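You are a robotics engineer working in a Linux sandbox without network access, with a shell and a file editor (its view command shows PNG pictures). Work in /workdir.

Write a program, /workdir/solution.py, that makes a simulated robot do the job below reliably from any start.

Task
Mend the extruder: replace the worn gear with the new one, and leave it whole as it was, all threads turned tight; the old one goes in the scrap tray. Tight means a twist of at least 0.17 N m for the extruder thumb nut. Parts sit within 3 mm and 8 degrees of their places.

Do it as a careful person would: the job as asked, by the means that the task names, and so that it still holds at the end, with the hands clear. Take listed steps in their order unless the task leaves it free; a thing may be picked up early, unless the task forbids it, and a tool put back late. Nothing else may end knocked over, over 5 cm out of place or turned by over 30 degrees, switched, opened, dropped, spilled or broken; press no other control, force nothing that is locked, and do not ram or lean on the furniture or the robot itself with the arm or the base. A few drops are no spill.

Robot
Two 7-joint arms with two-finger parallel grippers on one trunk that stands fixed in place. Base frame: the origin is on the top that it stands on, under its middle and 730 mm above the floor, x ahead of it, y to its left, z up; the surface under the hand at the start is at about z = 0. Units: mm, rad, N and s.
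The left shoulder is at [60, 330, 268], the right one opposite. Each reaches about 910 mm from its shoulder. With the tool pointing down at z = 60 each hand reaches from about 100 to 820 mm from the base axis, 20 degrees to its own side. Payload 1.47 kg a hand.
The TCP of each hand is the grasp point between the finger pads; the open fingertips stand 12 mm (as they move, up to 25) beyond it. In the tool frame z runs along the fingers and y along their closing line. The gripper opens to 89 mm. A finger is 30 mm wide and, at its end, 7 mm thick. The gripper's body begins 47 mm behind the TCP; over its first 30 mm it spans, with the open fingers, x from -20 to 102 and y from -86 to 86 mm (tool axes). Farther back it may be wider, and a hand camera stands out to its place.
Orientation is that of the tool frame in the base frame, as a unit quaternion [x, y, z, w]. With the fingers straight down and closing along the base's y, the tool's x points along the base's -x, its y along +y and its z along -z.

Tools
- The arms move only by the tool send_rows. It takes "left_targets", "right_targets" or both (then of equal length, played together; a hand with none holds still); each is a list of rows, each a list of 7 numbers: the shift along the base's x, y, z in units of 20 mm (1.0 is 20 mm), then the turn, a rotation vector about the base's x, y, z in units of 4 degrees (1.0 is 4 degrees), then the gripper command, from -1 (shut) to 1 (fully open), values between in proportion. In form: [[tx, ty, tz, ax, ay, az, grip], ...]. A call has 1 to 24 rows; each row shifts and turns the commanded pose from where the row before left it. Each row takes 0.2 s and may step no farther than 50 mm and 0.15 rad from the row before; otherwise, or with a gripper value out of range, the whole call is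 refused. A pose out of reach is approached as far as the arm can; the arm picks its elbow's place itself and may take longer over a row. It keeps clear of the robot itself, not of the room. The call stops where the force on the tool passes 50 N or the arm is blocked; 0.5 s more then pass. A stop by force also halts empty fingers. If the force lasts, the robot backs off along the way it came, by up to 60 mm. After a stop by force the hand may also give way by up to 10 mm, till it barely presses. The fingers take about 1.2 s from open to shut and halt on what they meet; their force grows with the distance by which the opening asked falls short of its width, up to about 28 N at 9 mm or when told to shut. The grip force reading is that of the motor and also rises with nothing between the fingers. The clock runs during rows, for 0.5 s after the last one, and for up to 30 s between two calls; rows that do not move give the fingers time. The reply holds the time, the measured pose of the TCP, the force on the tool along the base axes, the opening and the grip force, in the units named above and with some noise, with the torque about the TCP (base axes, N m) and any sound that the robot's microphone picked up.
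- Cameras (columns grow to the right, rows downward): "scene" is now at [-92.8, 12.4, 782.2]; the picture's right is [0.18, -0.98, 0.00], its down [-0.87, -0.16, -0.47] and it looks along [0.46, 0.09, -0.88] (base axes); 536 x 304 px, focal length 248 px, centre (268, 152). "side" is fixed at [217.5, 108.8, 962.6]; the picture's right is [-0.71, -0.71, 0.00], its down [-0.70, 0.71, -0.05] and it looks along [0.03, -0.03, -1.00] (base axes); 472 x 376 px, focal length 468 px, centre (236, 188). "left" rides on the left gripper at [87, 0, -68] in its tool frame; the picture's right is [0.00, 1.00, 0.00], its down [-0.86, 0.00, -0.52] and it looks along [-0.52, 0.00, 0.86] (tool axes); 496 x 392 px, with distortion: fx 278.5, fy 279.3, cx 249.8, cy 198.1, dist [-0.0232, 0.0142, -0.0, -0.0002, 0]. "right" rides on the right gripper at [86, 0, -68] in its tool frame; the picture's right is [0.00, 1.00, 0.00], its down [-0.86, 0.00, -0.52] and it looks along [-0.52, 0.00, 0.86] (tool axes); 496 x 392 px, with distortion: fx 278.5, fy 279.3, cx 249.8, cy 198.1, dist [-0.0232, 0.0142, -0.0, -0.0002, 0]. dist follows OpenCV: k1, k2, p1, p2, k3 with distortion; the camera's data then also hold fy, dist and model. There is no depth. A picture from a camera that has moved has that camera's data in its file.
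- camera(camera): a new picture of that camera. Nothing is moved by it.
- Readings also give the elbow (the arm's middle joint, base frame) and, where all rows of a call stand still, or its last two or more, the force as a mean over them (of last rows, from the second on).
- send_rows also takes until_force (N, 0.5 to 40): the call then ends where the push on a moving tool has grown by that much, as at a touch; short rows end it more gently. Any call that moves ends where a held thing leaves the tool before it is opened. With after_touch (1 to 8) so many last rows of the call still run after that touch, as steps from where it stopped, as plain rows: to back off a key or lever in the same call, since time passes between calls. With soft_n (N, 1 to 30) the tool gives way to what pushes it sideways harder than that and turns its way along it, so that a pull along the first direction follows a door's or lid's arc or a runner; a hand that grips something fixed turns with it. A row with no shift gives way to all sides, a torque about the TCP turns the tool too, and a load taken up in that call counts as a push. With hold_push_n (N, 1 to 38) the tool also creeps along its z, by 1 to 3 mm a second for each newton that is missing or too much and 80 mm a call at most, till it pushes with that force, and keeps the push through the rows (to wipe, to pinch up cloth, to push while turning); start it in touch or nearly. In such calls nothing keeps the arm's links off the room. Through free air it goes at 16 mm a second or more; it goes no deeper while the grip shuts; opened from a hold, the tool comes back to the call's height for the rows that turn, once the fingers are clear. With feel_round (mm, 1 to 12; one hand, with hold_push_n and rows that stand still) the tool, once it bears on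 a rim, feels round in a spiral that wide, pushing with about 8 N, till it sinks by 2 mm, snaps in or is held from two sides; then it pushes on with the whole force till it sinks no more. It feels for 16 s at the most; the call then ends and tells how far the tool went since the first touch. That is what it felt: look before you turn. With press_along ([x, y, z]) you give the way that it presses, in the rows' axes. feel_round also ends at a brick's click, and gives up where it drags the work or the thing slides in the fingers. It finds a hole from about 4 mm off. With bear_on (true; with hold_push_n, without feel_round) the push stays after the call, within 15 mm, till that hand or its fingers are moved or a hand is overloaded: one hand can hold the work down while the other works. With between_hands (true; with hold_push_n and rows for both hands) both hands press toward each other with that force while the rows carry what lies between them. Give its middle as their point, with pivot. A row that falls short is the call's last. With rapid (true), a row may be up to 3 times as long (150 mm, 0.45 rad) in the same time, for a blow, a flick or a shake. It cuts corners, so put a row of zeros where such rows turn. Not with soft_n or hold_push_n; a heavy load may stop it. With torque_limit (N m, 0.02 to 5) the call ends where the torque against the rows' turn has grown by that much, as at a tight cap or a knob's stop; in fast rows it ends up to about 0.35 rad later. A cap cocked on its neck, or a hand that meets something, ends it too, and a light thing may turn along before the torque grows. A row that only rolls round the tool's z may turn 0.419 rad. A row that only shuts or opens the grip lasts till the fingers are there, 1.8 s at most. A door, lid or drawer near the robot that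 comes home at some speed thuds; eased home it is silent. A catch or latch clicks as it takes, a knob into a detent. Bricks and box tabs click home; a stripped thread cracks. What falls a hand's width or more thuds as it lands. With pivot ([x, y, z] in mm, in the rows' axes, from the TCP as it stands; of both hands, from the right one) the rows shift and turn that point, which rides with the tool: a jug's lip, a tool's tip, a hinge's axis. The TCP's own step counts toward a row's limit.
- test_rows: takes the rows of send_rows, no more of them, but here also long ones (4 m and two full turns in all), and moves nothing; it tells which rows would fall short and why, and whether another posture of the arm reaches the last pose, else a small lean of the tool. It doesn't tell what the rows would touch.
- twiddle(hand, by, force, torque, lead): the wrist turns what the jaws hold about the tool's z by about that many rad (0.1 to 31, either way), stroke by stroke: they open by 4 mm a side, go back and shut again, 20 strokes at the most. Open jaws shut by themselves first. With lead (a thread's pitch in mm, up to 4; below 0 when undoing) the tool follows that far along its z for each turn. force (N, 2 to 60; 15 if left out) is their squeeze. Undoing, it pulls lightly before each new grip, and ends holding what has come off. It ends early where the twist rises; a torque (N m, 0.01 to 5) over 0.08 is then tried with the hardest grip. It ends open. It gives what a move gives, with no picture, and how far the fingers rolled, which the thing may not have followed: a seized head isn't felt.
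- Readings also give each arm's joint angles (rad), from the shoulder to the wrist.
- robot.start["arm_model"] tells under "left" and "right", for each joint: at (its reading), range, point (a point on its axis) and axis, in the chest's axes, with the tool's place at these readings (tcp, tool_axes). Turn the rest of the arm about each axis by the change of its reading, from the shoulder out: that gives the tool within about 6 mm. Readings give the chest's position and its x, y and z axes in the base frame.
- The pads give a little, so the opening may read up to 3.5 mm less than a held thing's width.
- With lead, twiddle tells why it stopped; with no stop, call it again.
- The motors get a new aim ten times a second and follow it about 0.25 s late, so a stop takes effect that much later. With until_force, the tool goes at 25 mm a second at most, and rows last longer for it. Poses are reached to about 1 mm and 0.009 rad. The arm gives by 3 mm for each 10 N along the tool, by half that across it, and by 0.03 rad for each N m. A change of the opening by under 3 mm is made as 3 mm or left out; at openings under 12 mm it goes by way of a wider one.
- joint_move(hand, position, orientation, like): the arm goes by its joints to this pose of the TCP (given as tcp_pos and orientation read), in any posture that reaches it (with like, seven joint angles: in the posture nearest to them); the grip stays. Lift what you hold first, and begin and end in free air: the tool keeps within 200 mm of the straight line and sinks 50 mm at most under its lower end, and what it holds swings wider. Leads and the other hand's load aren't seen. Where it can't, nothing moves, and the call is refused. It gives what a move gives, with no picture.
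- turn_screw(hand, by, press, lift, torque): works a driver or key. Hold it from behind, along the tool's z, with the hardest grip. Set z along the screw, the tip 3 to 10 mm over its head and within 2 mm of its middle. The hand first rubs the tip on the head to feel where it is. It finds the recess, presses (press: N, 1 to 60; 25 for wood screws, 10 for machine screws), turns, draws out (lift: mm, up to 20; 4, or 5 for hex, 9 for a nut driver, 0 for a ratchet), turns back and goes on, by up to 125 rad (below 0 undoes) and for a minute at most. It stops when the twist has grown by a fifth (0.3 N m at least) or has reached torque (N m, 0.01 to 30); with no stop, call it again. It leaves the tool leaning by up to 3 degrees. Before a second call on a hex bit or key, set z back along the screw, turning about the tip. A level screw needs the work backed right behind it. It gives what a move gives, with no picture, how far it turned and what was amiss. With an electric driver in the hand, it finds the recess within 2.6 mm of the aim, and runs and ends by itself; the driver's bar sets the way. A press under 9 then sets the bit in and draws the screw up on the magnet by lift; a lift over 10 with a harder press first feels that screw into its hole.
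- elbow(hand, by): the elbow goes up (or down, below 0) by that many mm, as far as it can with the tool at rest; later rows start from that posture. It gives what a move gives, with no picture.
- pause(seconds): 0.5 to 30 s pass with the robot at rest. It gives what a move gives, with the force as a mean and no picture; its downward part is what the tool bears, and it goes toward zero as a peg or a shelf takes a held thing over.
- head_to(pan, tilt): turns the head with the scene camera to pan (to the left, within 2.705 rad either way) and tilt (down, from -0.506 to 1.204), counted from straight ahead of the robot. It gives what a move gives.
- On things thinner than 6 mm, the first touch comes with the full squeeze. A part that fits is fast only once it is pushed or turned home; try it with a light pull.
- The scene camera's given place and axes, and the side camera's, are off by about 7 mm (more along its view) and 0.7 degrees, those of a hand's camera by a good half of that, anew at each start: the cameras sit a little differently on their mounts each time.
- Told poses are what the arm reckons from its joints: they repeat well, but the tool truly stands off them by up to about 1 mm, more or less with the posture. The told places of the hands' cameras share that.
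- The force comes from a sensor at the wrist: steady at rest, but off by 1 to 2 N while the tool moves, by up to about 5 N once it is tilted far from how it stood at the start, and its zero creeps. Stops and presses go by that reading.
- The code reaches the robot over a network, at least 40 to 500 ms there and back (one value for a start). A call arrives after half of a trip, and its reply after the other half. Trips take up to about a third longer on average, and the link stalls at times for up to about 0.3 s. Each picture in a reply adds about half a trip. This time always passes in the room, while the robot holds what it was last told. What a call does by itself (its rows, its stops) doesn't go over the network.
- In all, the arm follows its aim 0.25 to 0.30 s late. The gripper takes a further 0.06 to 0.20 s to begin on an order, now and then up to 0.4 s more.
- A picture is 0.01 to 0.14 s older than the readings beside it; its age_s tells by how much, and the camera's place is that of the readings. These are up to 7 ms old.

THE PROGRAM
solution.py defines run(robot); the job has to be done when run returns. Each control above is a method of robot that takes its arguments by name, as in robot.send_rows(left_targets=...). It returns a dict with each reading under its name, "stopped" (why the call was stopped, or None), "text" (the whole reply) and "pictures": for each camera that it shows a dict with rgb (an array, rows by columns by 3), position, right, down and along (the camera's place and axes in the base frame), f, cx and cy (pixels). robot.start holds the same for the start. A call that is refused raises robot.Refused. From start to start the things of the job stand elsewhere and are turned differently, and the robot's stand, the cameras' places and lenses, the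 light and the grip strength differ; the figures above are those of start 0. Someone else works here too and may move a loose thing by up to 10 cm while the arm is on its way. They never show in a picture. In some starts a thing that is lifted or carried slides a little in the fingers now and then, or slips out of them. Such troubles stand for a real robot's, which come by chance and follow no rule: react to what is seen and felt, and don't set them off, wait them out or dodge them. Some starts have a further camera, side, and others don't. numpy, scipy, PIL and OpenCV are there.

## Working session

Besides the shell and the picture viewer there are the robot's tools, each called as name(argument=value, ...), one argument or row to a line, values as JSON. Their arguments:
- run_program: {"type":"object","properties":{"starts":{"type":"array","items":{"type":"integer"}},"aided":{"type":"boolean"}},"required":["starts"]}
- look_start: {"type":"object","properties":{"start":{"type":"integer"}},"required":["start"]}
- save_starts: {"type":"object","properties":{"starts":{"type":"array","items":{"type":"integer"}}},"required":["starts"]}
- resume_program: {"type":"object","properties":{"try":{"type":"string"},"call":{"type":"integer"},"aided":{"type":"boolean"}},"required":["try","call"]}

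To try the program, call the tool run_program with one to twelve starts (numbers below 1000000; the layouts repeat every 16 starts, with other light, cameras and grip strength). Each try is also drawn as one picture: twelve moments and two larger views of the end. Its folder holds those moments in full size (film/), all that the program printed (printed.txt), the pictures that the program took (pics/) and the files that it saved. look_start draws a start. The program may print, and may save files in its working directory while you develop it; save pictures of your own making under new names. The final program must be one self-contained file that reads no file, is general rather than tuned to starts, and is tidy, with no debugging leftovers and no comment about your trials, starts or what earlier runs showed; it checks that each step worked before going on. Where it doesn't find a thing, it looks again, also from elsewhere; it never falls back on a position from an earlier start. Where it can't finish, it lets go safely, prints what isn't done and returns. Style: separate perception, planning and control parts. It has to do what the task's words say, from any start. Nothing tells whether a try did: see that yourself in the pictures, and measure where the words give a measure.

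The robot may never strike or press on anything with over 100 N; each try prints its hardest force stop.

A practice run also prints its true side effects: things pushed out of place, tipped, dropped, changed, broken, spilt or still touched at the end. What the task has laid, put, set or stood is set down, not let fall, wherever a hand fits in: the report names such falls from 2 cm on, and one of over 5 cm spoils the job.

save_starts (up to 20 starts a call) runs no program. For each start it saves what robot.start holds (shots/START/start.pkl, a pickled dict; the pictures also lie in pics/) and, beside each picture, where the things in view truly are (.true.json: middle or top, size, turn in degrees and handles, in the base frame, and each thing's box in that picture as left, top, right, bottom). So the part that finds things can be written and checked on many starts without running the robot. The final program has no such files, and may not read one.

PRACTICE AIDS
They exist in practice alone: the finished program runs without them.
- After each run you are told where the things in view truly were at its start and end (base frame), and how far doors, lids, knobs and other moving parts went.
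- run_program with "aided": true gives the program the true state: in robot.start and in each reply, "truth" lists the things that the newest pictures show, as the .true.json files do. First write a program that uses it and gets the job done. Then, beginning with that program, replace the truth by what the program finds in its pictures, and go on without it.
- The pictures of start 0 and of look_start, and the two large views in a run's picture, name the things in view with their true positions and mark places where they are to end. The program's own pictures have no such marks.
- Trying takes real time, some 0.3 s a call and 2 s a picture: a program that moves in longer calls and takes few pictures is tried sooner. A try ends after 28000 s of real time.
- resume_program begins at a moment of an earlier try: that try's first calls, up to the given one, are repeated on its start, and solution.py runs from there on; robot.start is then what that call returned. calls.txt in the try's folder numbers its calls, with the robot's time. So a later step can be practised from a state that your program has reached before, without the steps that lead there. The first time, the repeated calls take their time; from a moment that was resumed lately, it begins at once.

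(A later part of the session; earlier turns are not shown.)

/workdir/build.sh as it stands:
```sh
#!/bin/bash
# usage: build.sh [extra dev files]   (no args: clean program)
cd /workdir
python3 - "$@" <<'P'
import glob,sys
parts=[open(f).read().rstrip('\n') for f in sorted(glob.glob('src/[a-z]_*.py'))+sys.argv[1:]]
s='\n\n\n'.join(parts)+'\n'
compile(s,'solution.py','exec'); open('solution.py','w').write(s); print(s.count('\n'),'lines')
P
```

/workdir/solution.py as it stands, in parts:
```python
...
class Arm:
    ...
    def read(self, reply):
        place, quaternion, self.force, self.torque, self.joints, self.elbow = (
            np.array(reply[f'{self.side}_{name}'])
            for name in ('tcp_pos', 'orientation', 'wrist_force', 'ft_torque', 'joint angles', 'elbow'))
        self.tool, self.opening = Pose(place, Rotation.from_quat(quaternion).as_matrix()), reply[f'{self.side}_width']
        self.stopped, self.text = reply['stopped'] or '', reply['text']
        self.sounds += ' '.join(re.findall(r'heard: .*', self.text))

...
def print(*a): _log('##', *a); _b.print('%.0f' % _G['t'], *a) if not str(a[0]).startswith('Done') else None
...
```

```bash
cd /workdir; ./build.sh dev/wrap.py; (time timeout 500 python3 dev/mock.py lying=1 pull=20 drop=6) 2>&1 | tail -30; cat dev/t_perch.py; cat dev/wrap.py
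```

```text
2111 lines
329 Setback: the right hand was stopped on its way (the held thing left the tool).
509 The thumb nut 1 is tight at 0.24 N m.
599 The thumb nut 2 is tight at 0.24 N m.
627 The extruder is mended.
cpu 28 calls 516 pics 92
[('spinner', 'seated', 0), ('thumb nut 1', 'seated', np.float64(-0.01)), ('thumb nut 2', 'seated', np.float64(-0.01)), ('cover', 'seated', 0.0), ('worn gear', 'loose', 0.0), ('new gear', 'seated', 0.0)] 627.8000000000042

real	0m28.173s
user	0m28.148s
sys	0m0.344s
# ---- dev only: resume from 031_start172 call 332 (perched) or 346 (on edge)
def _job(robot):
    fitter = Fitter(robot); sc = fitter.scene
    fitter.hand.asked = 89.
    sc.extruder = upright((278., 127., 0.), -90.); sc.tray = upright((425, -126, 20), 97.)
    sc.new.state = SEATED
    sc.worn.state, sc.worn.pose = LOOSE, upright((431, -143, 19))
    for p, at in ((sc.spinner, (401, 69, 7.5)), (sc.nuts[0], (432, 19, 6.5)), (sc.nuts[1], (400, 139, 6.5))): p.state, p.pose = LOOSE, upright(at)
    c = sc.cover
    c.state, c.pose = LOOSE, (Pose((274, 127, 98), turn(UP, -90) @ turn((1, 0, 0), 45)) if robot.start['time'] < 590 else Pose((203, 140, 17), turn(UP, 103) @ turn((1, 0, 0), 90)))
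    close = list(fitter.scout.views_of(sc.extruder.place + 70. * UP, 165., 4))
    rough = fit(close, mounted([BASE]), sc.extruder, (3., 3., 0., 0., 0., 2.), (20., 12., 6.), sc.bodies() + mounted(EXTRUDER[1:], sc.extruder), (6., 6., 6., 0., 0., 0.))
    found = fit(close, mounted(EXTRUDER), rough.pose, (8., 8., 0.5, 0.2, 0.2, 4.), (8., 5., 3., 2., 2.), sc.bodies(), (4., 4., 6., 0.5, 0.5, 0.5))
    sc.extruder, sc.correction = found.pose, found.correction; print('cal', _F(found), _P(sc.extruder), sc.correction.place)
    for v in fitter.scout.views_of(sc.extruder.place, ABOVE_ALL, 2): sc.ground.add(v, sc.solids())
    c.state, c.pose = LOST, upright((278, 127, 128), -90.)
    print('cover', persist(fitter, lambda: fitter.install(c)))
_run = _job
TRIES = 6
_hook(Fitter, 'drag_clear', before=lambda s, p: print('drag', _P(p.pose), _true(p.name, p.pose.place)))
_hook(Fitter, 'grasp', lambda s, r, p: print('grasped w%.1f span %.1f' % (s.hand.opening, s.span)))
_hook(Scene, 'fit_loose', lambda s, r, p, *a: r and print('found', _P(p.pose), _true(p.name, p.pose.place)))
_hook(Fitter, 'park', lambda s, r, p: print('parked', p.name, _P(p.pose), _true(p.name, p.pose.place)))
# ---- dev only ----
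import builtins as _b, pickle as _pk, traceback as _tb, time as _time
np.set_printoptions(suppress=True, precision=1, linewidth=220)
_f = open('log.txt', 'w'); _S = []; _G = dict(t=0., n=0, truth=None, depth=0, call=0)
def _log(*a):
    _b.print('%4d %6.1f' % (_G['call'], _G['t']), *[' '.join(str(x).split()) for x in a], file=_f); _f.flush()
def print(*a): _log('##', *a); _b.print('%.0f' % _G['t'], *a) if not str(a[0]).startswith('Done') else None
def _P(p): return 'None' if p is None else '%s y%.1f t%.1f' % (p.place, p.yaw, p.tilt)
def _true(name, near):
    name = name.replace(' 1', '').replace(' 2', '')
    T = [t for t in _G['truth'] or [] if name in t['name']]
    if not T: return ''
    t = min(T, key=lambda t: apart(t['centre'], near))
    return 'TRUE %s y%.0f t%s' % (np.array(t['centre']), t['yaw'], t['tilt'])
class _Robot:
    def __init__(s, r): s.r = r; s.start = r.start; s.Refused = r.Refused
    def __getattr__(s, name):
        def call(**kw):
            _G['call'] += 1
            try: o = getattr(s.r, name)(**kw)
            except s.Refused as e: _log('REFUSED', name, e); raise
            _G['t'] = o.get('time', _G['t'])
            if o.get('truth') is not None: _G['truth'] = o['truth']
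            skip = ('time', 'left_', 'right_', 'chest', 'head pan', 'left joints', 'right joints', 'truth')
            extra = ' | '.join(l for l in o['text'].split('\n') if not l.startswith(skip))
            extra = extra.replace("the commanded pose now lies on the row's line, as far along as the tool got", '').replace('the force on the tool changed by as much as was asked', 'touch').replace(' (right hand)', '')[:300]
            if name == 'send_rows':
                h = 'left' if 'left_targets' in kw else 'right'; R = np.array(kw[h + '_targets'])
                tool = Pose(o[h + '_tcp_pos'], Rotation.from_quat(o[h + '_orientation']).as_matrix())
                _log('  >', h[0], len(R), R[:, :3].sum(0) * 20, 'r%.0f' % (R[:, 5].sum() * 4), {k[:5]: v for k, v in kw.items() if 'targets' not in k} or '', '=', tool.place, 'y%.0f l%.1f' % (hand_yaw(tool), 180 - tool.tilt),
                     'q%.0f' % np.degrees(o[h + '_joint angles'][-1]), 'F', np.array(o[h + '_wrist_force']), 'T%.2f' % o[h + '_ft_torque'][2], 'w%.1f' % o[h + '_width'], extra)
                if h == 'left': _log('  R', np.array(o['right_tcp_pos']), np.array(o['right_wrist_force']))
            elif name in ('elbow', 'joint_move'): _log('  !', name, kw['hand'], np.degrees(o[kw['hand'] + '_joint angles']).round(), extra)
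            elif name == 'test_rows':
                if 'short' in extra: _log('  ?', extra[:170])
            elif name == 'camera':
                pic = dict(o['pictures'][kw['camera']]); pic['rgb'] = cv2.imencode('.png', pic['rgb'])[1]
                _S.append(dict(call=_G['call'], pic=pic, truth=o.get('truth'), cam=kw['camera']))
            return o
        return call
def _hook(cls, name, after=None, before=None):
    old = getattr(cls, name)
    def new(self, *a, **k):
        if before: before(self, *a, **k)
        r = old(self, *a, **k)
        if after: after(self, r, *a, **k)
        return r
    setattr(cls, name, new)
def _state(sc):
    D = lambda p: None if p is None else (p.place, p.axes)
    return dict(extruder=D(sc.extruder), tray=D(sc.tray), correction=D(sc.correction), parts=[(p.state, p.rise, D(p.pose), D(p.outline)) for p in sc.parts])
def _looked(s, v):
    _S[-1].update(tool=(v.tool.place, v.tool.axes), width=s.hand.opening, state=_state(s.scene)); _log('  look', len(_S) - 1)
_hook(Scout, 'look', _looked)
_oldfit = fit
def fit(*a, **k):
    r = _oldfit(*a, **k); _G['fit'] = r; return r
_F = lambda r: '%.2f/%d' % (r.support, r.count)
def _ext(s, r, *a): _log('  ext', r, _F(_G['fit']) if 'fit' in _G else '', _P(s.extruder), _true('motor', (0, 0)))
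for _n in ('track_extruder', 'find_extruder'): _hook(Scene, _n, _ext)
_hook(Scene, 'calibrate', lambda s, r, *a: (_ext(s, r), _log('  CAL', s.correction.place, Rotation.from_matrix(s.correction.axes).as_rotvec(degrees=True))))
_hook(Scene, 'lies_in_tray', lambda s, r, p, v: _log('  in tray', r, _P(p.pose), _true(p.name, s.tray.place)))
_hook(Scene, 'track_tray', lambda s, r, *a: _log('  tray', r, _F(_G['fit']), _P(s.tray), _true('scrap tray', (0, 0))))
_hook(Scene, 'fit_part', lambda s, r, *a, **k: _G.update(part=r))
_hook(Scene, 'track_loose', lambda s, r, p, v: _log('  loose', p.name, r, _F(_G['part']), _P(p.pose), _true(p.name, p.pose.place)))
_hook(Scene, 'identify', lambda s, r, p, v, near: _log('  identify', p.name, near, r, _P(p.pose), _true(p.name, near)))
_hook(Scene, 'fit_level', lambda s, r, p, v, g: p.state == HELD and _log('  level', p.name, _F(r), _P(FLIP @ v.tool.inverse() @ r.pose)))
_hook(Scene, 'held_outline', lambda s, r, p, v, g: _log('  outline', p.name, _F(_G['part']), _P(r and FLIP @ r), 'change', r and _P(g.inverse() @ r), _true(p.name, v.tool.place)))
_hook(Scene, 'rise_of', lambda s, r, p, v: _log('  rise', p.name, r and round(r, 1), _F(_G['part']), _true(p.name, s.extruder.outer(p.seat.place))))
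_hook(Scene, 'sightings', lambda s, r, p, *a: _log('  sightings', p.name, [q.place[:2].astype(int).tolist() for q in r]))
for _n in ('grasp', 'set_down', 'offer', 'unscrew', 'screw_on', 'snap_on', 'draw_off', 'tighten'):
    _hook(Fitter, _n, before=lambda s, p, *a, _n=_n: _log('*', _n, p.name, p.state, 'rise %.2f' % p.rise, _true(p.name, s.hand.tool.place)))
_hook(Fitter, 'hold_down', before=lambda s: _log('* hold_down'))
_hook(Fitter, 'lower', lambda s, r, *a: _log('  height %.1f' % r, 'off', (s.hand.tool.place - a[0].place)[:2]))
_hook(Arm, 'roll_limits', lambda s, r: _log('  limits', np.array(r)))
_hook(Arm, 'travel', lambda s, r, sc, opts, *a: _log('  travel', s.side[0], r.place, 'y%.0f l%.0f' % (hand_yaw(r), 180 - r.tilt), 'cost %.0f' % [c for c, p in opts if p is r][0], '+%.0f' % strain(r, s.opening, s.shoulder, s.least_span), 'of', len(opts), 'q', np.degrees(s.joints[:3]).round(), 'sw %.0f' % ((s.elbow - s.shoulder) @ heading(bearing(s.tool.place - s.shoulder) + 90.))))
_hook(Fitter, '__init__', lambda s, r, *a: _G.update(fitter=s))
_run = run
def run(robot):
    t0 = _time.process_time()
    try: _run(_Robot(robot))
    except BaseException: _log(_tb.format_exc()[-1500:]); _b.print(_tb.format_exc()[-900:])
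    finally:
        g = _G['fitter'].scene.ground
        _pk.dump(dict(shots=_S, ground=[np.packbits(m) for m in (g.seen, g.bare, g.wood)]), open('views.pkl', 'wb'))
        _b.print('cpu %.0f calls %d pics %d' % (_time.process_time() - t0, _G['call'], len(_S)))
```

```bash
cd /workdir; cat src/g_scout.py src/h_fitter.py src/i_job.py
```

```text
# ======================================================================================
# Control: looking for things with the working hand's camera
# ======================================================================================

WORK_AREA = (GRID[..., 0] > 70.) & within((60., -330.), 710.) & (outwards(GRID) < FARTHEST + 40.)


class Scout:
    """Takes the camera to where it sees a thing, and enters what it finds in the scene."""

    def __init__(self, robot, scene, hand):
        self.robot, self.scene, self.hand = robot, scene, hand
        self.to_tool = told_pose(robot.start['pictures'][hand.side]).inner(hand.tool.place)

    def look(self):
        """The camera's place is reckoned from the TCP, so that all its errors turn with the hand."""
        hand = self.hand
        picture = self.robot.camera(camera=hand.side)['pictures'][hand.side]
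        place = hand.tool.place - told_pose(picture).axes @ self.to_tool
        return View({**picture, 'position': place}, hand.tool, hand.opening, self.scene.correction)

    def views_of(self, point, height, count):
        """Yields views of a point from different sides, as far as the arm gets there."""
        used = []
        for _ in range(count):
            options = viewing_poses(self.scene, point, height, self.hand.opening, used)
            try:
                used.append(self.hand.travel(self.scene, options))
            except NoWay:
                return
            yield self.look()

    def outlooks(self, near, first):
        """Yields wide views: those at hand, of a likely place, from the head, and at last of all the table."""
        yield from first
        if near is not None:
            yield from self.views_of(near * [1., 1., 0.], 260., 2)
        yield View(self.robot.camera(camera='scene')['pictures']['scene'])
        for point in ((320., -100.), (340., 220.), (180., 40.)):
            yield from self.views_of(np.array([*point, 0.]), ABOVE_ALL, 2)
        yield View(self.robot.camera(camera='scene')['pictures']['scene'])

    def search(self, name, spot, examine, near=None, first=(), doubt=lambda place: 0.):
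        """Examines the places that spot finds in one wide view after another, in a growing circle."""
        def distance(place):
            return apart(place, (0., 0.) if near is None else near) + doubt(place)

        tried = []
        for count, view in enumerate(self.outlooks(near, first)):
            radius = np.inf if near is None else 200. + 50. * max(count - len(first) - 1, 0)
            for place in sorted((patch.place for patch in spot(view)), key=distance):
                if distance(place) < radius and all(apart(place, other) > 25. for other in tried):
                    tried.append(place)
                    if examine(place):
                        return
        raise NotFound(f'the {name} is nowhere to be seen')

    def find_extruder(self, near=None, first=()):
        def examine(place):
            return any(self.scene.find_extruder(view, place) for view in self.views_of(place, ABOVE_ALL, 2))

        self.search('extruder', lambda view: scan(view, 'blue', BASE.top, 130., 100., WORK_AREA), examine, near, first)

    def spot_tray(self, near, height=250.):
        return any(self.scene.find_tray(view, near) for view in self.views_of(near, height, 2))

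    def find_tray(self, near=None, first=()):
        def spot(view):
            solids = self.scene.solids(view.tool, [TRAY])
            return scan(view, 'red', 24., TRAY.length, TRAY.width, WORK_AREA, solids)

        self.search('scrap tray', spot, self.spot_tray, near, first)

    def find_part(self, part, first=()):
        """Finds a lost part, starting where it was last; the new gear is first sought near the tray."""
        scene = self.scene
        near = (scene.tray if part.pose is None else part.pose).place
        self.hand.move(overhead(self.hand.aim), stride=20.)
        self.hand.grip(89.)
        if part.pose is not None and apart(near, scene.extruder.place) < 80.:
            if (part.shape is COVER and self.seen_perched(part)) or self.seen_seated(part):
                return
        allowed = WORK_AREA & (scene.ground.to_clutter > -20.)
        self.search(part.name, lambda view: scene.sightings(part, view, allowed), partial(self.examine, part),
                    near, first, partial(scene.doubt, part))

    def examine(self, part, place):
        """Looks at a place from several sides until two views agree on how the part lies there."""
        showing = []
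        for count, view in enumerate(self.views_of(place, CARRY, 4)):
            if self.scene.sightings(part, view, within(place, 60.)):
                if any(self.scene.identify(part, [other, view], place) for other in showing):
                    return True
                showing.append(view)
            if count and len(showing) in (0, 3):
                break
        return False

    def seen_seated(self, part):
        """Looks from here and from two sides whether a part is on its seat, and notes how high it stands."""
        for view in chain([self.look()], self.views_of(self.scene.extruder.outer(part.seat.place), CARRY, 2)):
            rise = self.scene.rise_of(part, view) if self.scene.track_extruder(view) else None
            if rise is not None:
                part.state, part.rise = SEATED, rise
                return True
        return False

    def seen_perched(self, part):
        """Looks from two sides whether a part has come to rest on top of the studs."""
        views = list(self.views_of(self.scene.extruder.outer(part.seat.place), CARRY, 2))
        return len(views) == 2 and self.scene.find_perched(part, views)

    def watch_extruder(self):
        """Makes sure from here that the extruder is still where it was, and returns the view."""
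        view = self.look()
        if not self.scene.track_extruder(view):
            self.find_extruder(self.scene.extruder.place)
            raise Setback('the extruder was not where it had been')
        return view

    def visit_tray(self):
        """Goes over the tray, wherever it is by now."""
        if not self.spot_tray(self.scene.tray.place, 170.):
            self.find_tray(self.scene.tray.place)

    def watch_tray(self):
        if not self.scene.track_tray(self.look(), self.scene.tray):
            raise Setback('the scrap tray was not where it had been')

    def seen_in_tray(self, part):
        scene = self.scene
        self.visit_tray()
        views = chain([self.look()], self.views_of(scene.tray.place, 220., 2))
        return any(scene.track_tray(view, scene.tray) and scene.lies_in_tray(part, view) for view in views)

    def watch(self, part):
        if part.state == SEATED:
            self.watch_extruder()
        elif not self.scene.track_loose(part, self.look()):
            part.state = LOST
            part.misses.append(part.pose.place)
            raise Setback(f'the {part.name} was not where it had been')

    def survey(self):
        """Finds the extruder, calibrates the camera on it, maps the table, and finds the tray and the new gear."""
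        scene = self.scene
        overview = View(self.robot.start['pictures']['scene'])
        self.find_extruder(first=[overview])
        wide = list(self.views_of(scene.extruder.place, ABOVE_ALL, 3))
        for view in wide:
            scene.ground.add(view, scene.solids())
        close = list(self.views_of(scene.extruder.place + 70. * UP, 165., 4))
        if len(close) < 3 or not scene.calibrate(close):
            raise Setback('the close views of the extruder do not agree')
        for view in wide:
            view.camera = view.told @ scene.correction
        self.find_tray(first=[*wide, overview])
        wide.insert(0, self.look())
        scene.ground = Ground()
        for view in wide:
            scene.ground.add(view, scene.solids())
        self.find_part(scene.new, [*wide, overview])
# ======================================================================================
# Control: handling the parts
# ======================================================================================

TOUCH = 4.
LIGHT_PULL = 4.5
TIGHT, TIGHT_ENOUGH = 0.24, 0.185


class Fitter:
    """The right hand handles the parts; the left one waits aside, or holds the extruder down."""

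    def __init__(self, robot):
        self.scene = Scene()
        self.hand, self.helper = Arm(robot, 'right', least_span=350.), Arm(robot, 'left', least_span=200.)
        self.hand.partner, self.helper.partner = self.helper, self.hand
        self.scout = Scout(robot, self.scene, self.hand)
        self.unloaded = self.span = 0.

    # ---- taking and leaving

    def approach(self, part, plan, watch, hover):
        """Comes to hover over the best pose of a plan, planning afresh after each look; returns that pose."""
        hand, scene = self.hand, self.scene
        room = 12. if part.state == LOOSE else 4.
        goal = hand.travel(scene, with_risk(scene, plan(scene, part), hand.opening, scene.solids(without=[part]), room))
        for height, stride in ((hover + 5., 20.), (hover, 2.5)):
            watch(part)
            planned, goal = goal, min((pose for _, pose in plan(scene, part)), key=goal.differs)
            if goal.differs(planned) > 20.:
                raise Setback(f'the {part.name} needs another grasp than was planned')
            hand.go(hand.true_to(goal.raised(height)), stride=stride)
        return goal

    def lower(self, goal, beyond=0., force=TOUCH, stride=2.5):
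        """Lowers the hand until it touches or is that far beyond the goal; returns how far over the goal it is."""
        self.hand.move(self.hand.true_to(goal.raised(-beyond)), stride=stride, until_force=force)
        self.hand.check_links()
        if 'blocked' in self.hand.stopped:
            raise self.hand.halted()
        return self.hand.tool.place[2] - goal.place[2]

    def grips(self, part):
        """Whether the part is between the fingers; if it isn't, it counts as lost."""
        there = self.hand.opening > self.span - 5. and 'left the tool' not in self.hand.stopped
        if not there:
            part.state, part.pose = LOST, self.scene.pose_of(part, self.hand.tool)
        return there

    def check_grip(self, part):
        if not self.grips(part):
            raise Setback(f'the {part.name} is not between the fingers')

    def shut(self):
        self.unloaded = self.hand.force[2]
        self.hand.grip(0.)

    def check_width(self, part):
        self.check_grip(part)
        if self.hand.opening > self.span + 5.:
            raise Setback(f'the fingers met something wider than the {part.name}')

    def grasp(self, part):
        """Shuts the fingers on a part where it sits or lies, and returns its pose in the tool's frame."""
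        self.hand.grip(open_width(part))
        hover = part.shape.height / 2 - part.tips + (14. + tilt_rise(part) if part.state == LOOSE else 8.)
        goal = self.approach(part, grasp_poses, self.scout.watch, hover)
        self.lower(goal.raised(4.))
        if self.lower(goal) > 3.:
            raise Setback(f'the fingers met something beside the {part.name}')
        in_hand = self.hand.tool.inverse() @ self.scene.pose_of(part)
        self.shut()
        if part.state == LOOSE and tilt_rise(part) > 8. and abs(self.hand.opening - COVER.height) < 1.5:
            in_hand = turned_on_edge(in_hand)
        self.span = part.shape.girth(in_hand.axes[1])
        self.check_width(part)
        return Pose(in_hand.place * [1., 0., 1.], in_hand.axes)

    def lift(self, part, in_hand):
        part.state, part.pose, part.outline = HELD, in_hand, None
        self.scene.fit_held(part, self.scout.look())
        self.hand.go(overhead(self.hand.aim), stride=12.)
        self.check_grip(part)

    def drag_clear(self, part):
        """Draws a flat part out into the open, with the shut fingertips pressed on top of it."""
        hand = self.hand
        hand.grip(0.)
        goal = self.approach(part, pinning_poses, self.scout.watch, 14.)
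        if not -5. < self.lower(goal, 7., 3., 1.5) < 9.:
            part.state = LOST
            part.misses.append(part.pose.place)
            raise Setback(f'the fingertips did not meet the {part.name}')
        shift = way_out(self.scene, part)
        part.state, part.pose = LOST, part.pose.shifted(shift)
        hand.send([hand.aim] * 3 + hand.way([hand.aim.shifted(shift)], 2.5), hold_push_n=5.)
        self.scout.find_part(part)

    def take(self, part):
        """Gets a part into the hand, from wherever it is."""
        if part.state == LOST:
            self.scout.find_part(part)
        if needs_dragging(self.scene, part):
            self.drag_clear(part)
        if part.state != HELD:
            in_hand = self.grasp(part)
            if part.state == SEATED and part.shape is NUT:
                self.unscrew(part)
            elif self.scene.pose_of(part).place[2] > BRACKET.bottom:
                self.draw_off(part)
            self.lift(part, in_hand)

    def set_down(self, part, goal):
        """Lowers the held part towards the goal until it rests, and lets go."""
        hand = self.hand
        height = self.lower(goal, 12., 3.)
        self.check_grip(part)
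        if not -11. < height < 14.:
            raise Setback(f'the {part.name} did not come to rest where it should')
        pose = hand.tool @ part.pose
        if pose.tilt < 35.:
            foot = upright(pose.outer(-part.shape.height / 2 * UP), pose.yaw)
            pose = foot.at_height(lowest(part, goal @ part.pose) + part.shape.height / 2)
        hand.grip(open_width(part))
        part.state, part.pose = LOOSE, pose
        hand.go(hand.aim.raised(35.), stride=10.)

    def park(self, part):
        """Sets the held part down on a free spot, upright if possible, and looks how it lies."""
        hand, scene = self.hand, self.scene
        for _ in range(3):
            spots = free_spots(scene, part, (hand.shoulder, self.helper.shoulder))
            goal = hand.travel(scene, set_down_poses(scene, part, spots, True))
            if not scene.note_strays(self.scout.look(), (goal @ part.pose).place, part.shape.length / 2 + 32.):
                break
        hand.go(goal.raised(22.), stride=30. if goal.tilt > 150. else 8.)
        self.set_down(part, goal)
        if not scene.track_loose(part, self.scout.look()):
            part.state = LOST
            self.scout.find_part(part)

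    def withdraw(self):
        """Raises the hand, having let go of anything but a part that it is known to carry."""
        hand = self.hand
        if not any(part.state == HELD and self.grips(part) for part in self.scene.parts) and hand.asked == 0.:
            hand.grip(hand.opening + 12.)
        hand.move(overhead(hand.aim), stride=12.)
        hand.straighten()

    # ---- the left hand

    def rest_helper(self):
        helper = self.helper
        if helper.tool.place[2] < CARRY:
            helper.move(helper.aim.raised(8.), backed_off(helper.aim), stride=10.)
        rest = hand_pose([*(helper.shoulder[:2] + [240., 270.]), ABOVE_ALL + 10.], -90.)
        helper.travel(self.scene, [(0., rest), (10., rest.spun(-45.))])

    def hold_down(self):
        """The left hand comes in from the side and bears on the extruder's base."""
        helper, scene = self.helper, self.scene
        helper.grip(0.)
        working_hand = mounted(hand_pieces(round(self.hand.opening)), self.hand.tool)
        goal = helper.travel(scene, holding_poses(scene, helper.shoulder, working_hand), backed_off)
        helper.go(goal.raised(8.), stride=5., until_force=8.)
        helper.move(helper.true_to(goal.raised(-8.)), stride=2., until_force=TOUCH)
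        if abs(helper.tool.place[2] - goal.place[2]) > 5.:
            raise Setback("the left hand did not meet the extruder's base")
        helper.bear_down(20.)

    # ---- undoing and fastening

    def draw_off(self, part):
        """Pulls a part loose; unless it comes easily, the left hand holds the extruder down."""
        if not self.hand.pull(LIGHT_PULL, self.unloaded):
            try:
                self.hold_down()
                if not self.hand.pull(40., self.unloaded):
                    raise Setback(f'the {part.name} does not come off')
            finally:
                self.rest_helper()
        self.check_grip(part)

    def roll_limits(self):
        limits = self.hand.roll_limits()
        if limits[1] - limits[0] < 60.:
            raise Setback('the hand has no room to turn the nut')
        return limits

    def turn_nut(self, nut, angle, limits, rate=23.6, **guard):
        """Turns a nut along its thread, gripping it anew at the wrist's limit; false if the guard stops it."""
        hand, way = self.hand, np.sign(angle)
        fresh, end = limits if way > 0 else limits[::-1]
        while way * angle > 0.1:
            if way * (end - hand.wound) < min(way * angle, 15.):
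                hand.grip(nut.shape.width + 9.)
                hand.roll(fresh - hand.wound)
                self.shut()
                self.check_width(nut)
            stroke = way * min(way * angle, way * (end - hand.wound))
            climb = np.diff(np.clip([nut.rise, nut.rise + stroke / 360. * PITCH], 0., THREAD))[0]
            turned, through = hand.roll(stroke, rate, climb, **guard)
            self.check_grip(nut)
            angle, nut.rise = angle - stroke, nut.rise + turned / 360. * PITCH
            if not through and 'torque' not in hand.stopped:
                raise Setback(f'the hand could not turn the {nut.name}')
            if not through:
                return False
        return True

    def unscrew(self, nut):
        limits = self.roll_limits()
        self.turn_nut(nut, 30., limits, rate=5.)
        self.turn_nut(nut, max(THREAD - nut.rise, 0.) / PITCH * 360. + 120., limits)
        for _ in range(8):
            nut.rise = THREAD
            if self.hand.pull(LIGHT_PULL, self.unloaded):
                return
            self.turn_nut(nut, 240., limits)
        raise Setback(f'the {nut.name} does not come off its stud')

    def tighten(self, nut, limits):
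        """Turns on degree by degree while the twist grows, and returns the greatest twist."""
        most = 0.
        for count in range(36):
            self.turn_nut(nut, -1., limits)
            most = max(most, self.hand.torque[2])
            if most >= TIGHT or (count >= 7 and most < 0.07):
                break
        return most

    def screw_on(self, nut):
        """Runs the nut down its thread, slowly where it is due to seat, and tightens it."""
        limits = self.roll_limits()
        self.hand.go(self.hand.aim.raised(-1.2))
        for _ in range(10):
            left = nut.rise / PITCH * 360.
            angle, rate = (left - 50., 23.6) if left > 80. else (120., 3.) if left > -40. else (240., 8.)
            runs_freely = self.turn_nut(nut, -angle, limits, rate, torque_limit=0.12)
            twist = 0. if runs_freely else self.tighten(nut, limits)
            if twist >= TIGHT_ENOUGH:
                print(f'The {nut.name} is tight at {twist:.2f} N m.')
                return
        raise Setback(f'the {nut.name} does not get tight')

    def snapped(self):
        return 'snap' in self.hand.sounds or not self.hand.pull(3.5, self.unloaded)

    def press(self, touch, force):
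        """Pushes down from a touch with up to that force, and eases off again."""
        self.lower(touch, 0.7 * force, force, 1.5)
        self.hand.go(self.hand.aim.at_height(self.hand.tool.place[2]), stride=5.)

    def snap_on(self, spinner):
        """Pushes the spinner home in the grip, or else harder with the fingertips on top of it."""
        hand, resting = self.hand, self.hand.aim
        self.press(resting, 30.)
        if self.snapped():
            return
        self.lower(resting, 3.)
        self.withdraw()
        hand.grip(0.)
        top = resting.raised(spinner.shape.height / 2 - spinner.tips)
        hand.go(top.raised(6.), stride=12.)
        self.press(top, 40.)
        self.withdraw()
        self.grasp(spinner)
        if not self.snapped():
            self.lower(hand.aim, 8.)
            raise Setback('the spinner does not snap on')

    # ---- fitting

    def watch_hold(self, part):
        """Looks at the extruder and at the part in the hand, which is taken anew if it has slid."""
        view = self.scout.watch_extruder()
        self.check_grip(part)
        if not self.scene.track_held(part, view):
            self.park(part)
            raise Setback(f'the {part.name} slid in the fingers')

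    def offer(self, part):
        """Brings the held part down over its shaft or stud until it rests, feeling for the bore if it catches."""
        hand = self.hand
        entry = SHAFT_TOP + part.shape.height / 2 - part.seat.place[2]
        goal = self.approach(part, seating_poses, self.watch_hold, entry + 4.).raised(part.rest)
        height = self.lower(goal, 6.)
        self.check_grip(part)
        if height > 3.:
            hand.send([hand.aim] * 3, hold_push_n=8., feel_round=4.)
            height = self.lower(hand.aim.at_height(goal.place[2]), 6.)
            self.check_grip(part)
        if not -5. < height <= 3.:
            raise Setback(f'the {part.name} does not go down on its seat')
        part.state, part.rise = SEATED, part.rest

    def take_squarely(self, part):
        """Takes a loose part, setting it down and taking it anew until it sits right in the fingers."""
        for _ in range(5):
            self.take(part)
            if part.outline is not None and held_squarely(part):
                return
            self.hand.shun()
            self.park(part)
        raise Setback(f'the {part.name} cannot be got upright into the hand')

    # ---- the steps of the job; each goes on from wherever an earlier try of it has left things

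    def prepare(self):
        for arm in (self.helper, self.hand):
            arm.move(overhead(arm.aim, ABOVE_ALL))
        self.rest_helper()
        self.scout.survey()

    def stand_up(self, part):
        """Stands a loose part up if it lies, while the table still has the most room for that."""
        for _ in range(4):
            if part.state == LOOSE and part.pose.tilt < 8.:
                return
            self.remove(part)
        raise Setback(f'the {part.name} does not stand up')

    def remove(self, part):
        self.take(part)
        self.park(part)

    def scrapped(self, part):
        """Looks whether a part that is out of the hand lies in the tray; if it doesn't, it counts as lost."""
        if part.state in (SEATED, HELD):
            return False
        part.state = LOST
        return self.scout.seen_in_tray(part)

    def scrap(self, part):
        if self.scrapped(part):
            return
        self.take(part)
        self.scout.visit_tray()
        self.set_down(part, self.approach(part, scrapping_poses, lambda _: self.scout.watch_tray(), 28.))
        if not self.scrapped(part):
            raise Setback(f'the {part.name} is not in the tray')

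    def install(self, part):
        self.hand.sounds = ''
        if part.state == LOST:
            self.scout.find_part(part)
        if part.state == SEATED:
            self.grasp(part)
        else:
            self.take_squarely(part)
            self.offer(part)
        if part.shape is NUT:
            self.screw_on(part)
        elif part.shape is SPINNER:
            self.snap_on(part)
        else:
            self.lower(self.hand.aim, 5., 6., 1.5)
        part.rise = 0.
        self.withdraw()
        if not self.scout.seen_seated(part):
            part.state, part.pose = LOST, self.scene.pose_of(part)
            raise Setback(f'the {part.name} is not to be seen on its seat')
        if part.rise > 3.:
            self.take(part)
            raise Setback(f'the {part.name} stood too high')
        part.rise = 0.

    def stand_clear(self):
        """Sets down what the hand still holds, and raises the hand."""
        self.withdraw()
        for part in self.scene.parts:
            if part.state == HELD:
                self.park(part)
        self.hand.move(overhead(self.hand.aim, 260.))
# ======================================================================================
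# The job
# ======================================================================================

TRIES = 14


def persist(fitter, step):
    """Tries a step until it works, choosing differently after each setback; false if it never does."""
    for arm in (fitter.hand, fitter.helper):
        arm.shunned, arm.chosen = [], None
    tries = 0
    while tries < TRIES:
        try:
            if tries:
                fitter.withdraw()
            step()
            return True
        except (Setback, ValueError, fitter.hand.robot.Refused) as setback:
            print(f'Setback: {setback}.')
            tries += 4 if isinstance(setback, NotFound) else 1
            fitter.hand.shun()
            fitter.helper.shun()
    return False


def run(robot):
    fitter = Fitter(robot)
    scene = fitter.scene
    to_do = [('find the extruder, the tray and the new gear', fitter.prepare),
             ('have the new gear standing ready', partial(fitter.stand_up, scene.new)),
             *[(f'take off the {part.name}', partial(fitter.remove, part))
               for part in (scene.spinner, *scene.nuts, scene.cover)],
             ('put the worn gear in the scrap tray', partial(fitter.scrap, scene.worn)),
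             *[(f'fit the {part.name}', partial(fitter.install, part))
               for part in (scene.new, scene.cover, *scene.nuts, scene.spinner)],
             ('see that the worn gear is still in the tray', partial(fitter.scrap, scene.worn))]
    while to_do and persist(fitter, to_do[0][1]):
        print(f'Done: {to_do.pop(0)[0]}.')
    persist(fitter, fitter.stand_clear)
    print('Not done: ' + '; '.join(name for name, _ in to_do) + '.' if to_do else 'The extruder is mended.')
```

```bash
cd /workdir; ./build.sh dev/wrap.py dev/t_perch.py; ls runs | tail -5; sed -n 340,350p runs/031_start172/calls.txt | cut -c1-160
```

```text
2136 lines
031_start172
031_start173
031_start174
031_start175
032_start172
340 593.3 s send_rows
341 594.7 s send_rows
342 600.7 s send_rows
343 602.7 s send_rows
344 604.6 s send_rows
345 606.9 s send_rows
346 607.4 s camera
347 608.3 s test_rows
348 610.1 s send_rows
349 610.6 s camera
350 611.5 s test_rows
```

resume_program(
  try="031_start172",
  call=346,
  aided=true,
)

```text
start 172: the program ran to its end; ended at 808 s after 130 calls; force stops 0; side effects: none; picture: runs/033_start172/film.png
truly, at the start (base frame, mm): extruder motor middle [279.0, 127.0, 50.0], turned -90.0 degrees; new gear middle [203.0, 1.0, 10.0], turned 116.0 degrees; extruder cover middle [279.0, 127.0, 84.0], turned -90.0 degrees; extruder thumb nut middle [279.0, 163.0, 94.0], turned -90.0 degrees; extruder thumb nut middle [279.0, 91.0, 94.0], turned -90.0 degrees; shaft spinner middle [279.0, 127.0, 98.0], turned -90.0 degrees; scrap top [421.0, -125.0, 11.0], turned 101.0 degrees; extruder leaflet middle [579.0, 127.0, 133.0], turned -90.0 degrees; scrap tray middle [422.0, -125.0, 17.0], turned 101.0 degrees; spares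 kit board middle [318.0, -123.0, 9.0], turned -90.0 degrees; fixings kit board middle [298.0, 378.0, 10.0], turned -90.0 degrees; teal t-shirt middle [317.0, -378.0, 42.0], its own corners (two of the hem, then the upper outer ends) [[222.0, -388.0, 2.0], [338.0, -365.0, 1.0], [222.0, -452.0, 10.0], [240.0, -314.0, 3.0]], the middle of its top edge [401.0, -430.0, 10.0], 11% lying open
truly, at the end (base frame, mm): extruder motor middle [278.0, 127.0, 50.0], turned -90.0 degrees; extruder cover middle [279.0, 128.0, 84.0], turned -90.0 degrees; extruder thumb nut middle [432.0, 19.0, 7.0], turned 18.0 degrees; extruder thumb nut middle [400.0, 139.0, 7.0], turned 168.0 degrees; shaft spinner middle [401.0, 69.0, 8.0], turned -90.0 degrees; worn gear middle [431.0, -143.0, 19.0], turned -97.0 degrees; scrap top [424.0, -126.0, 10.0], turned 97.0 degrees; fixings kit board middle [298.0, 378.0, 10.0], turned -90.0 degrees; spares kit board middle [318.0, -123.0, 9.0], turned -90.0 degrees; extruder leaflet middle [579.0, 127.0, 133.0], turned -90.0 degrees; orange cloth middle [299.0, 609.0, 13.0], its own corners [[205.0, 715.0, 1.0], [213.0, 515.0, 1.0], [399.0, 520.0, 1.0], [372.0, 700.0, 8.0]], 40% lying open; scrap tray middle [425.0, -126.0, 17.0], turned 97.0 degrees
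622 cal 0.98/904 [277.8 127.2  -0. ] y-89.9 t0.1 [ 1.2 -1.  -3.9]
667 found [201.8 140.4  17.1] y-76.9 t90.0 TRUE [203. 140.  17.] y-77 t90
667 drag [201.8 140.4  17.1] y-76.9 t90.0 TRUE [203. 140.  17.] y-77 t90
704 found [195.7 139.    4. ] y-76.4 t0.0 TRUE [196. 139.   4.] y-76 t0
708 Setback: the right hand finds no clear way to its goal.
708 drag [195.7 139.    4. ] y-76.4 t0.0 TRUE [196. 139.   4.] y-76 t0
765 found [167.3 169.4   4. ] y-76.5 t0.0 TRUE [168. 169.   4.] y-76 t0
788 grasped w33.9 span 34.0
807 cover True
cpu 21 calls 130 pics 30
```

View /workdir/runs/033_start172/film.png

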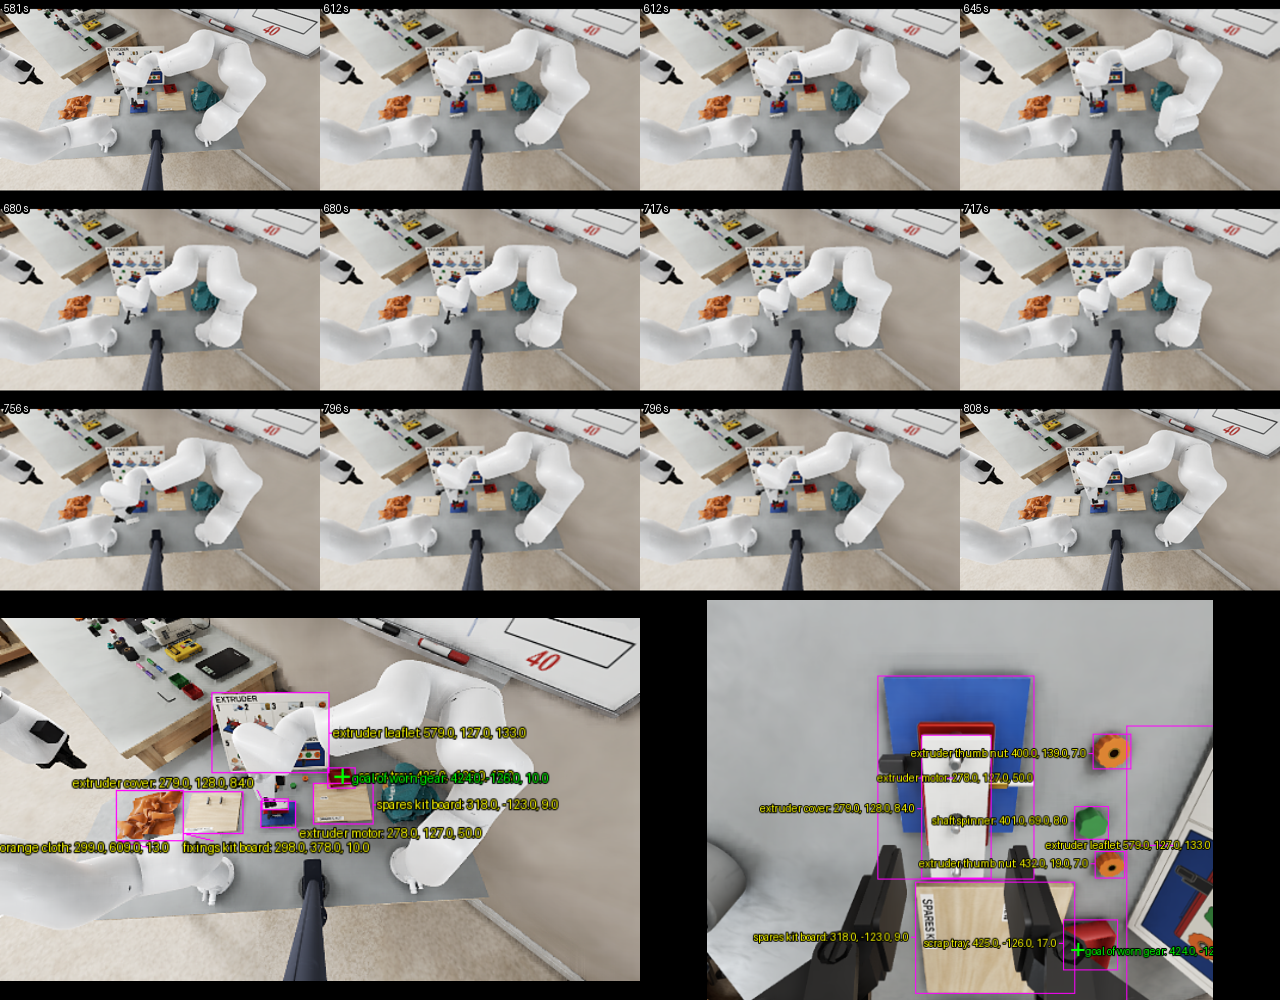

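```bash
cd /workdir; ./build.sh; awk 'length>120' solution.py | wc -l; python3 -m pyflakes solution.py 2>&1 | head; python3 - <<'P'
import ast,re,collections
s=open('/workdir/solution.py').read()
t=ast.parse(s)
names=[]
for n in ast.walk(t):
    if isinstance(n,(ast.FunctionDef,ast.ClassDef)): names.append(n.name)
for n in t.body:
    if isinstance(n,ast.Assign):
        for x in n.targets:
            for y in ast.walk(x):
                if isinstance(y,ast.Name): names.append(y.id)
for n in sorted(set(names)):
    if len(re.findall(r'\b'+re.escape(n)+r'\b',s))<2: print('unused',n)
print([k for k,v in collections.Counter(n.name for n in t.body if isinstance(n,(ast.FunctionDef,ast.ClassDef))).items() if v>1])
P
grep -n -i -E "open\(|start [0-9]|trial|earlier run|debug|truth|pickle" solution.py | head
```

```text
2023 lines
0
python3.13: No module named pyflakes
unused __matmul__
unused run
[]
```

```bash
cd /workdir; cp solution.py dev/solution_034.py; cp -r src dev/src_034; ls runs | grep -E "start(18[0-9]|19[01])$"; md5sum solution.py
```

```text
77ecd345f7cec917f99273c59412d3de  solution.py
```

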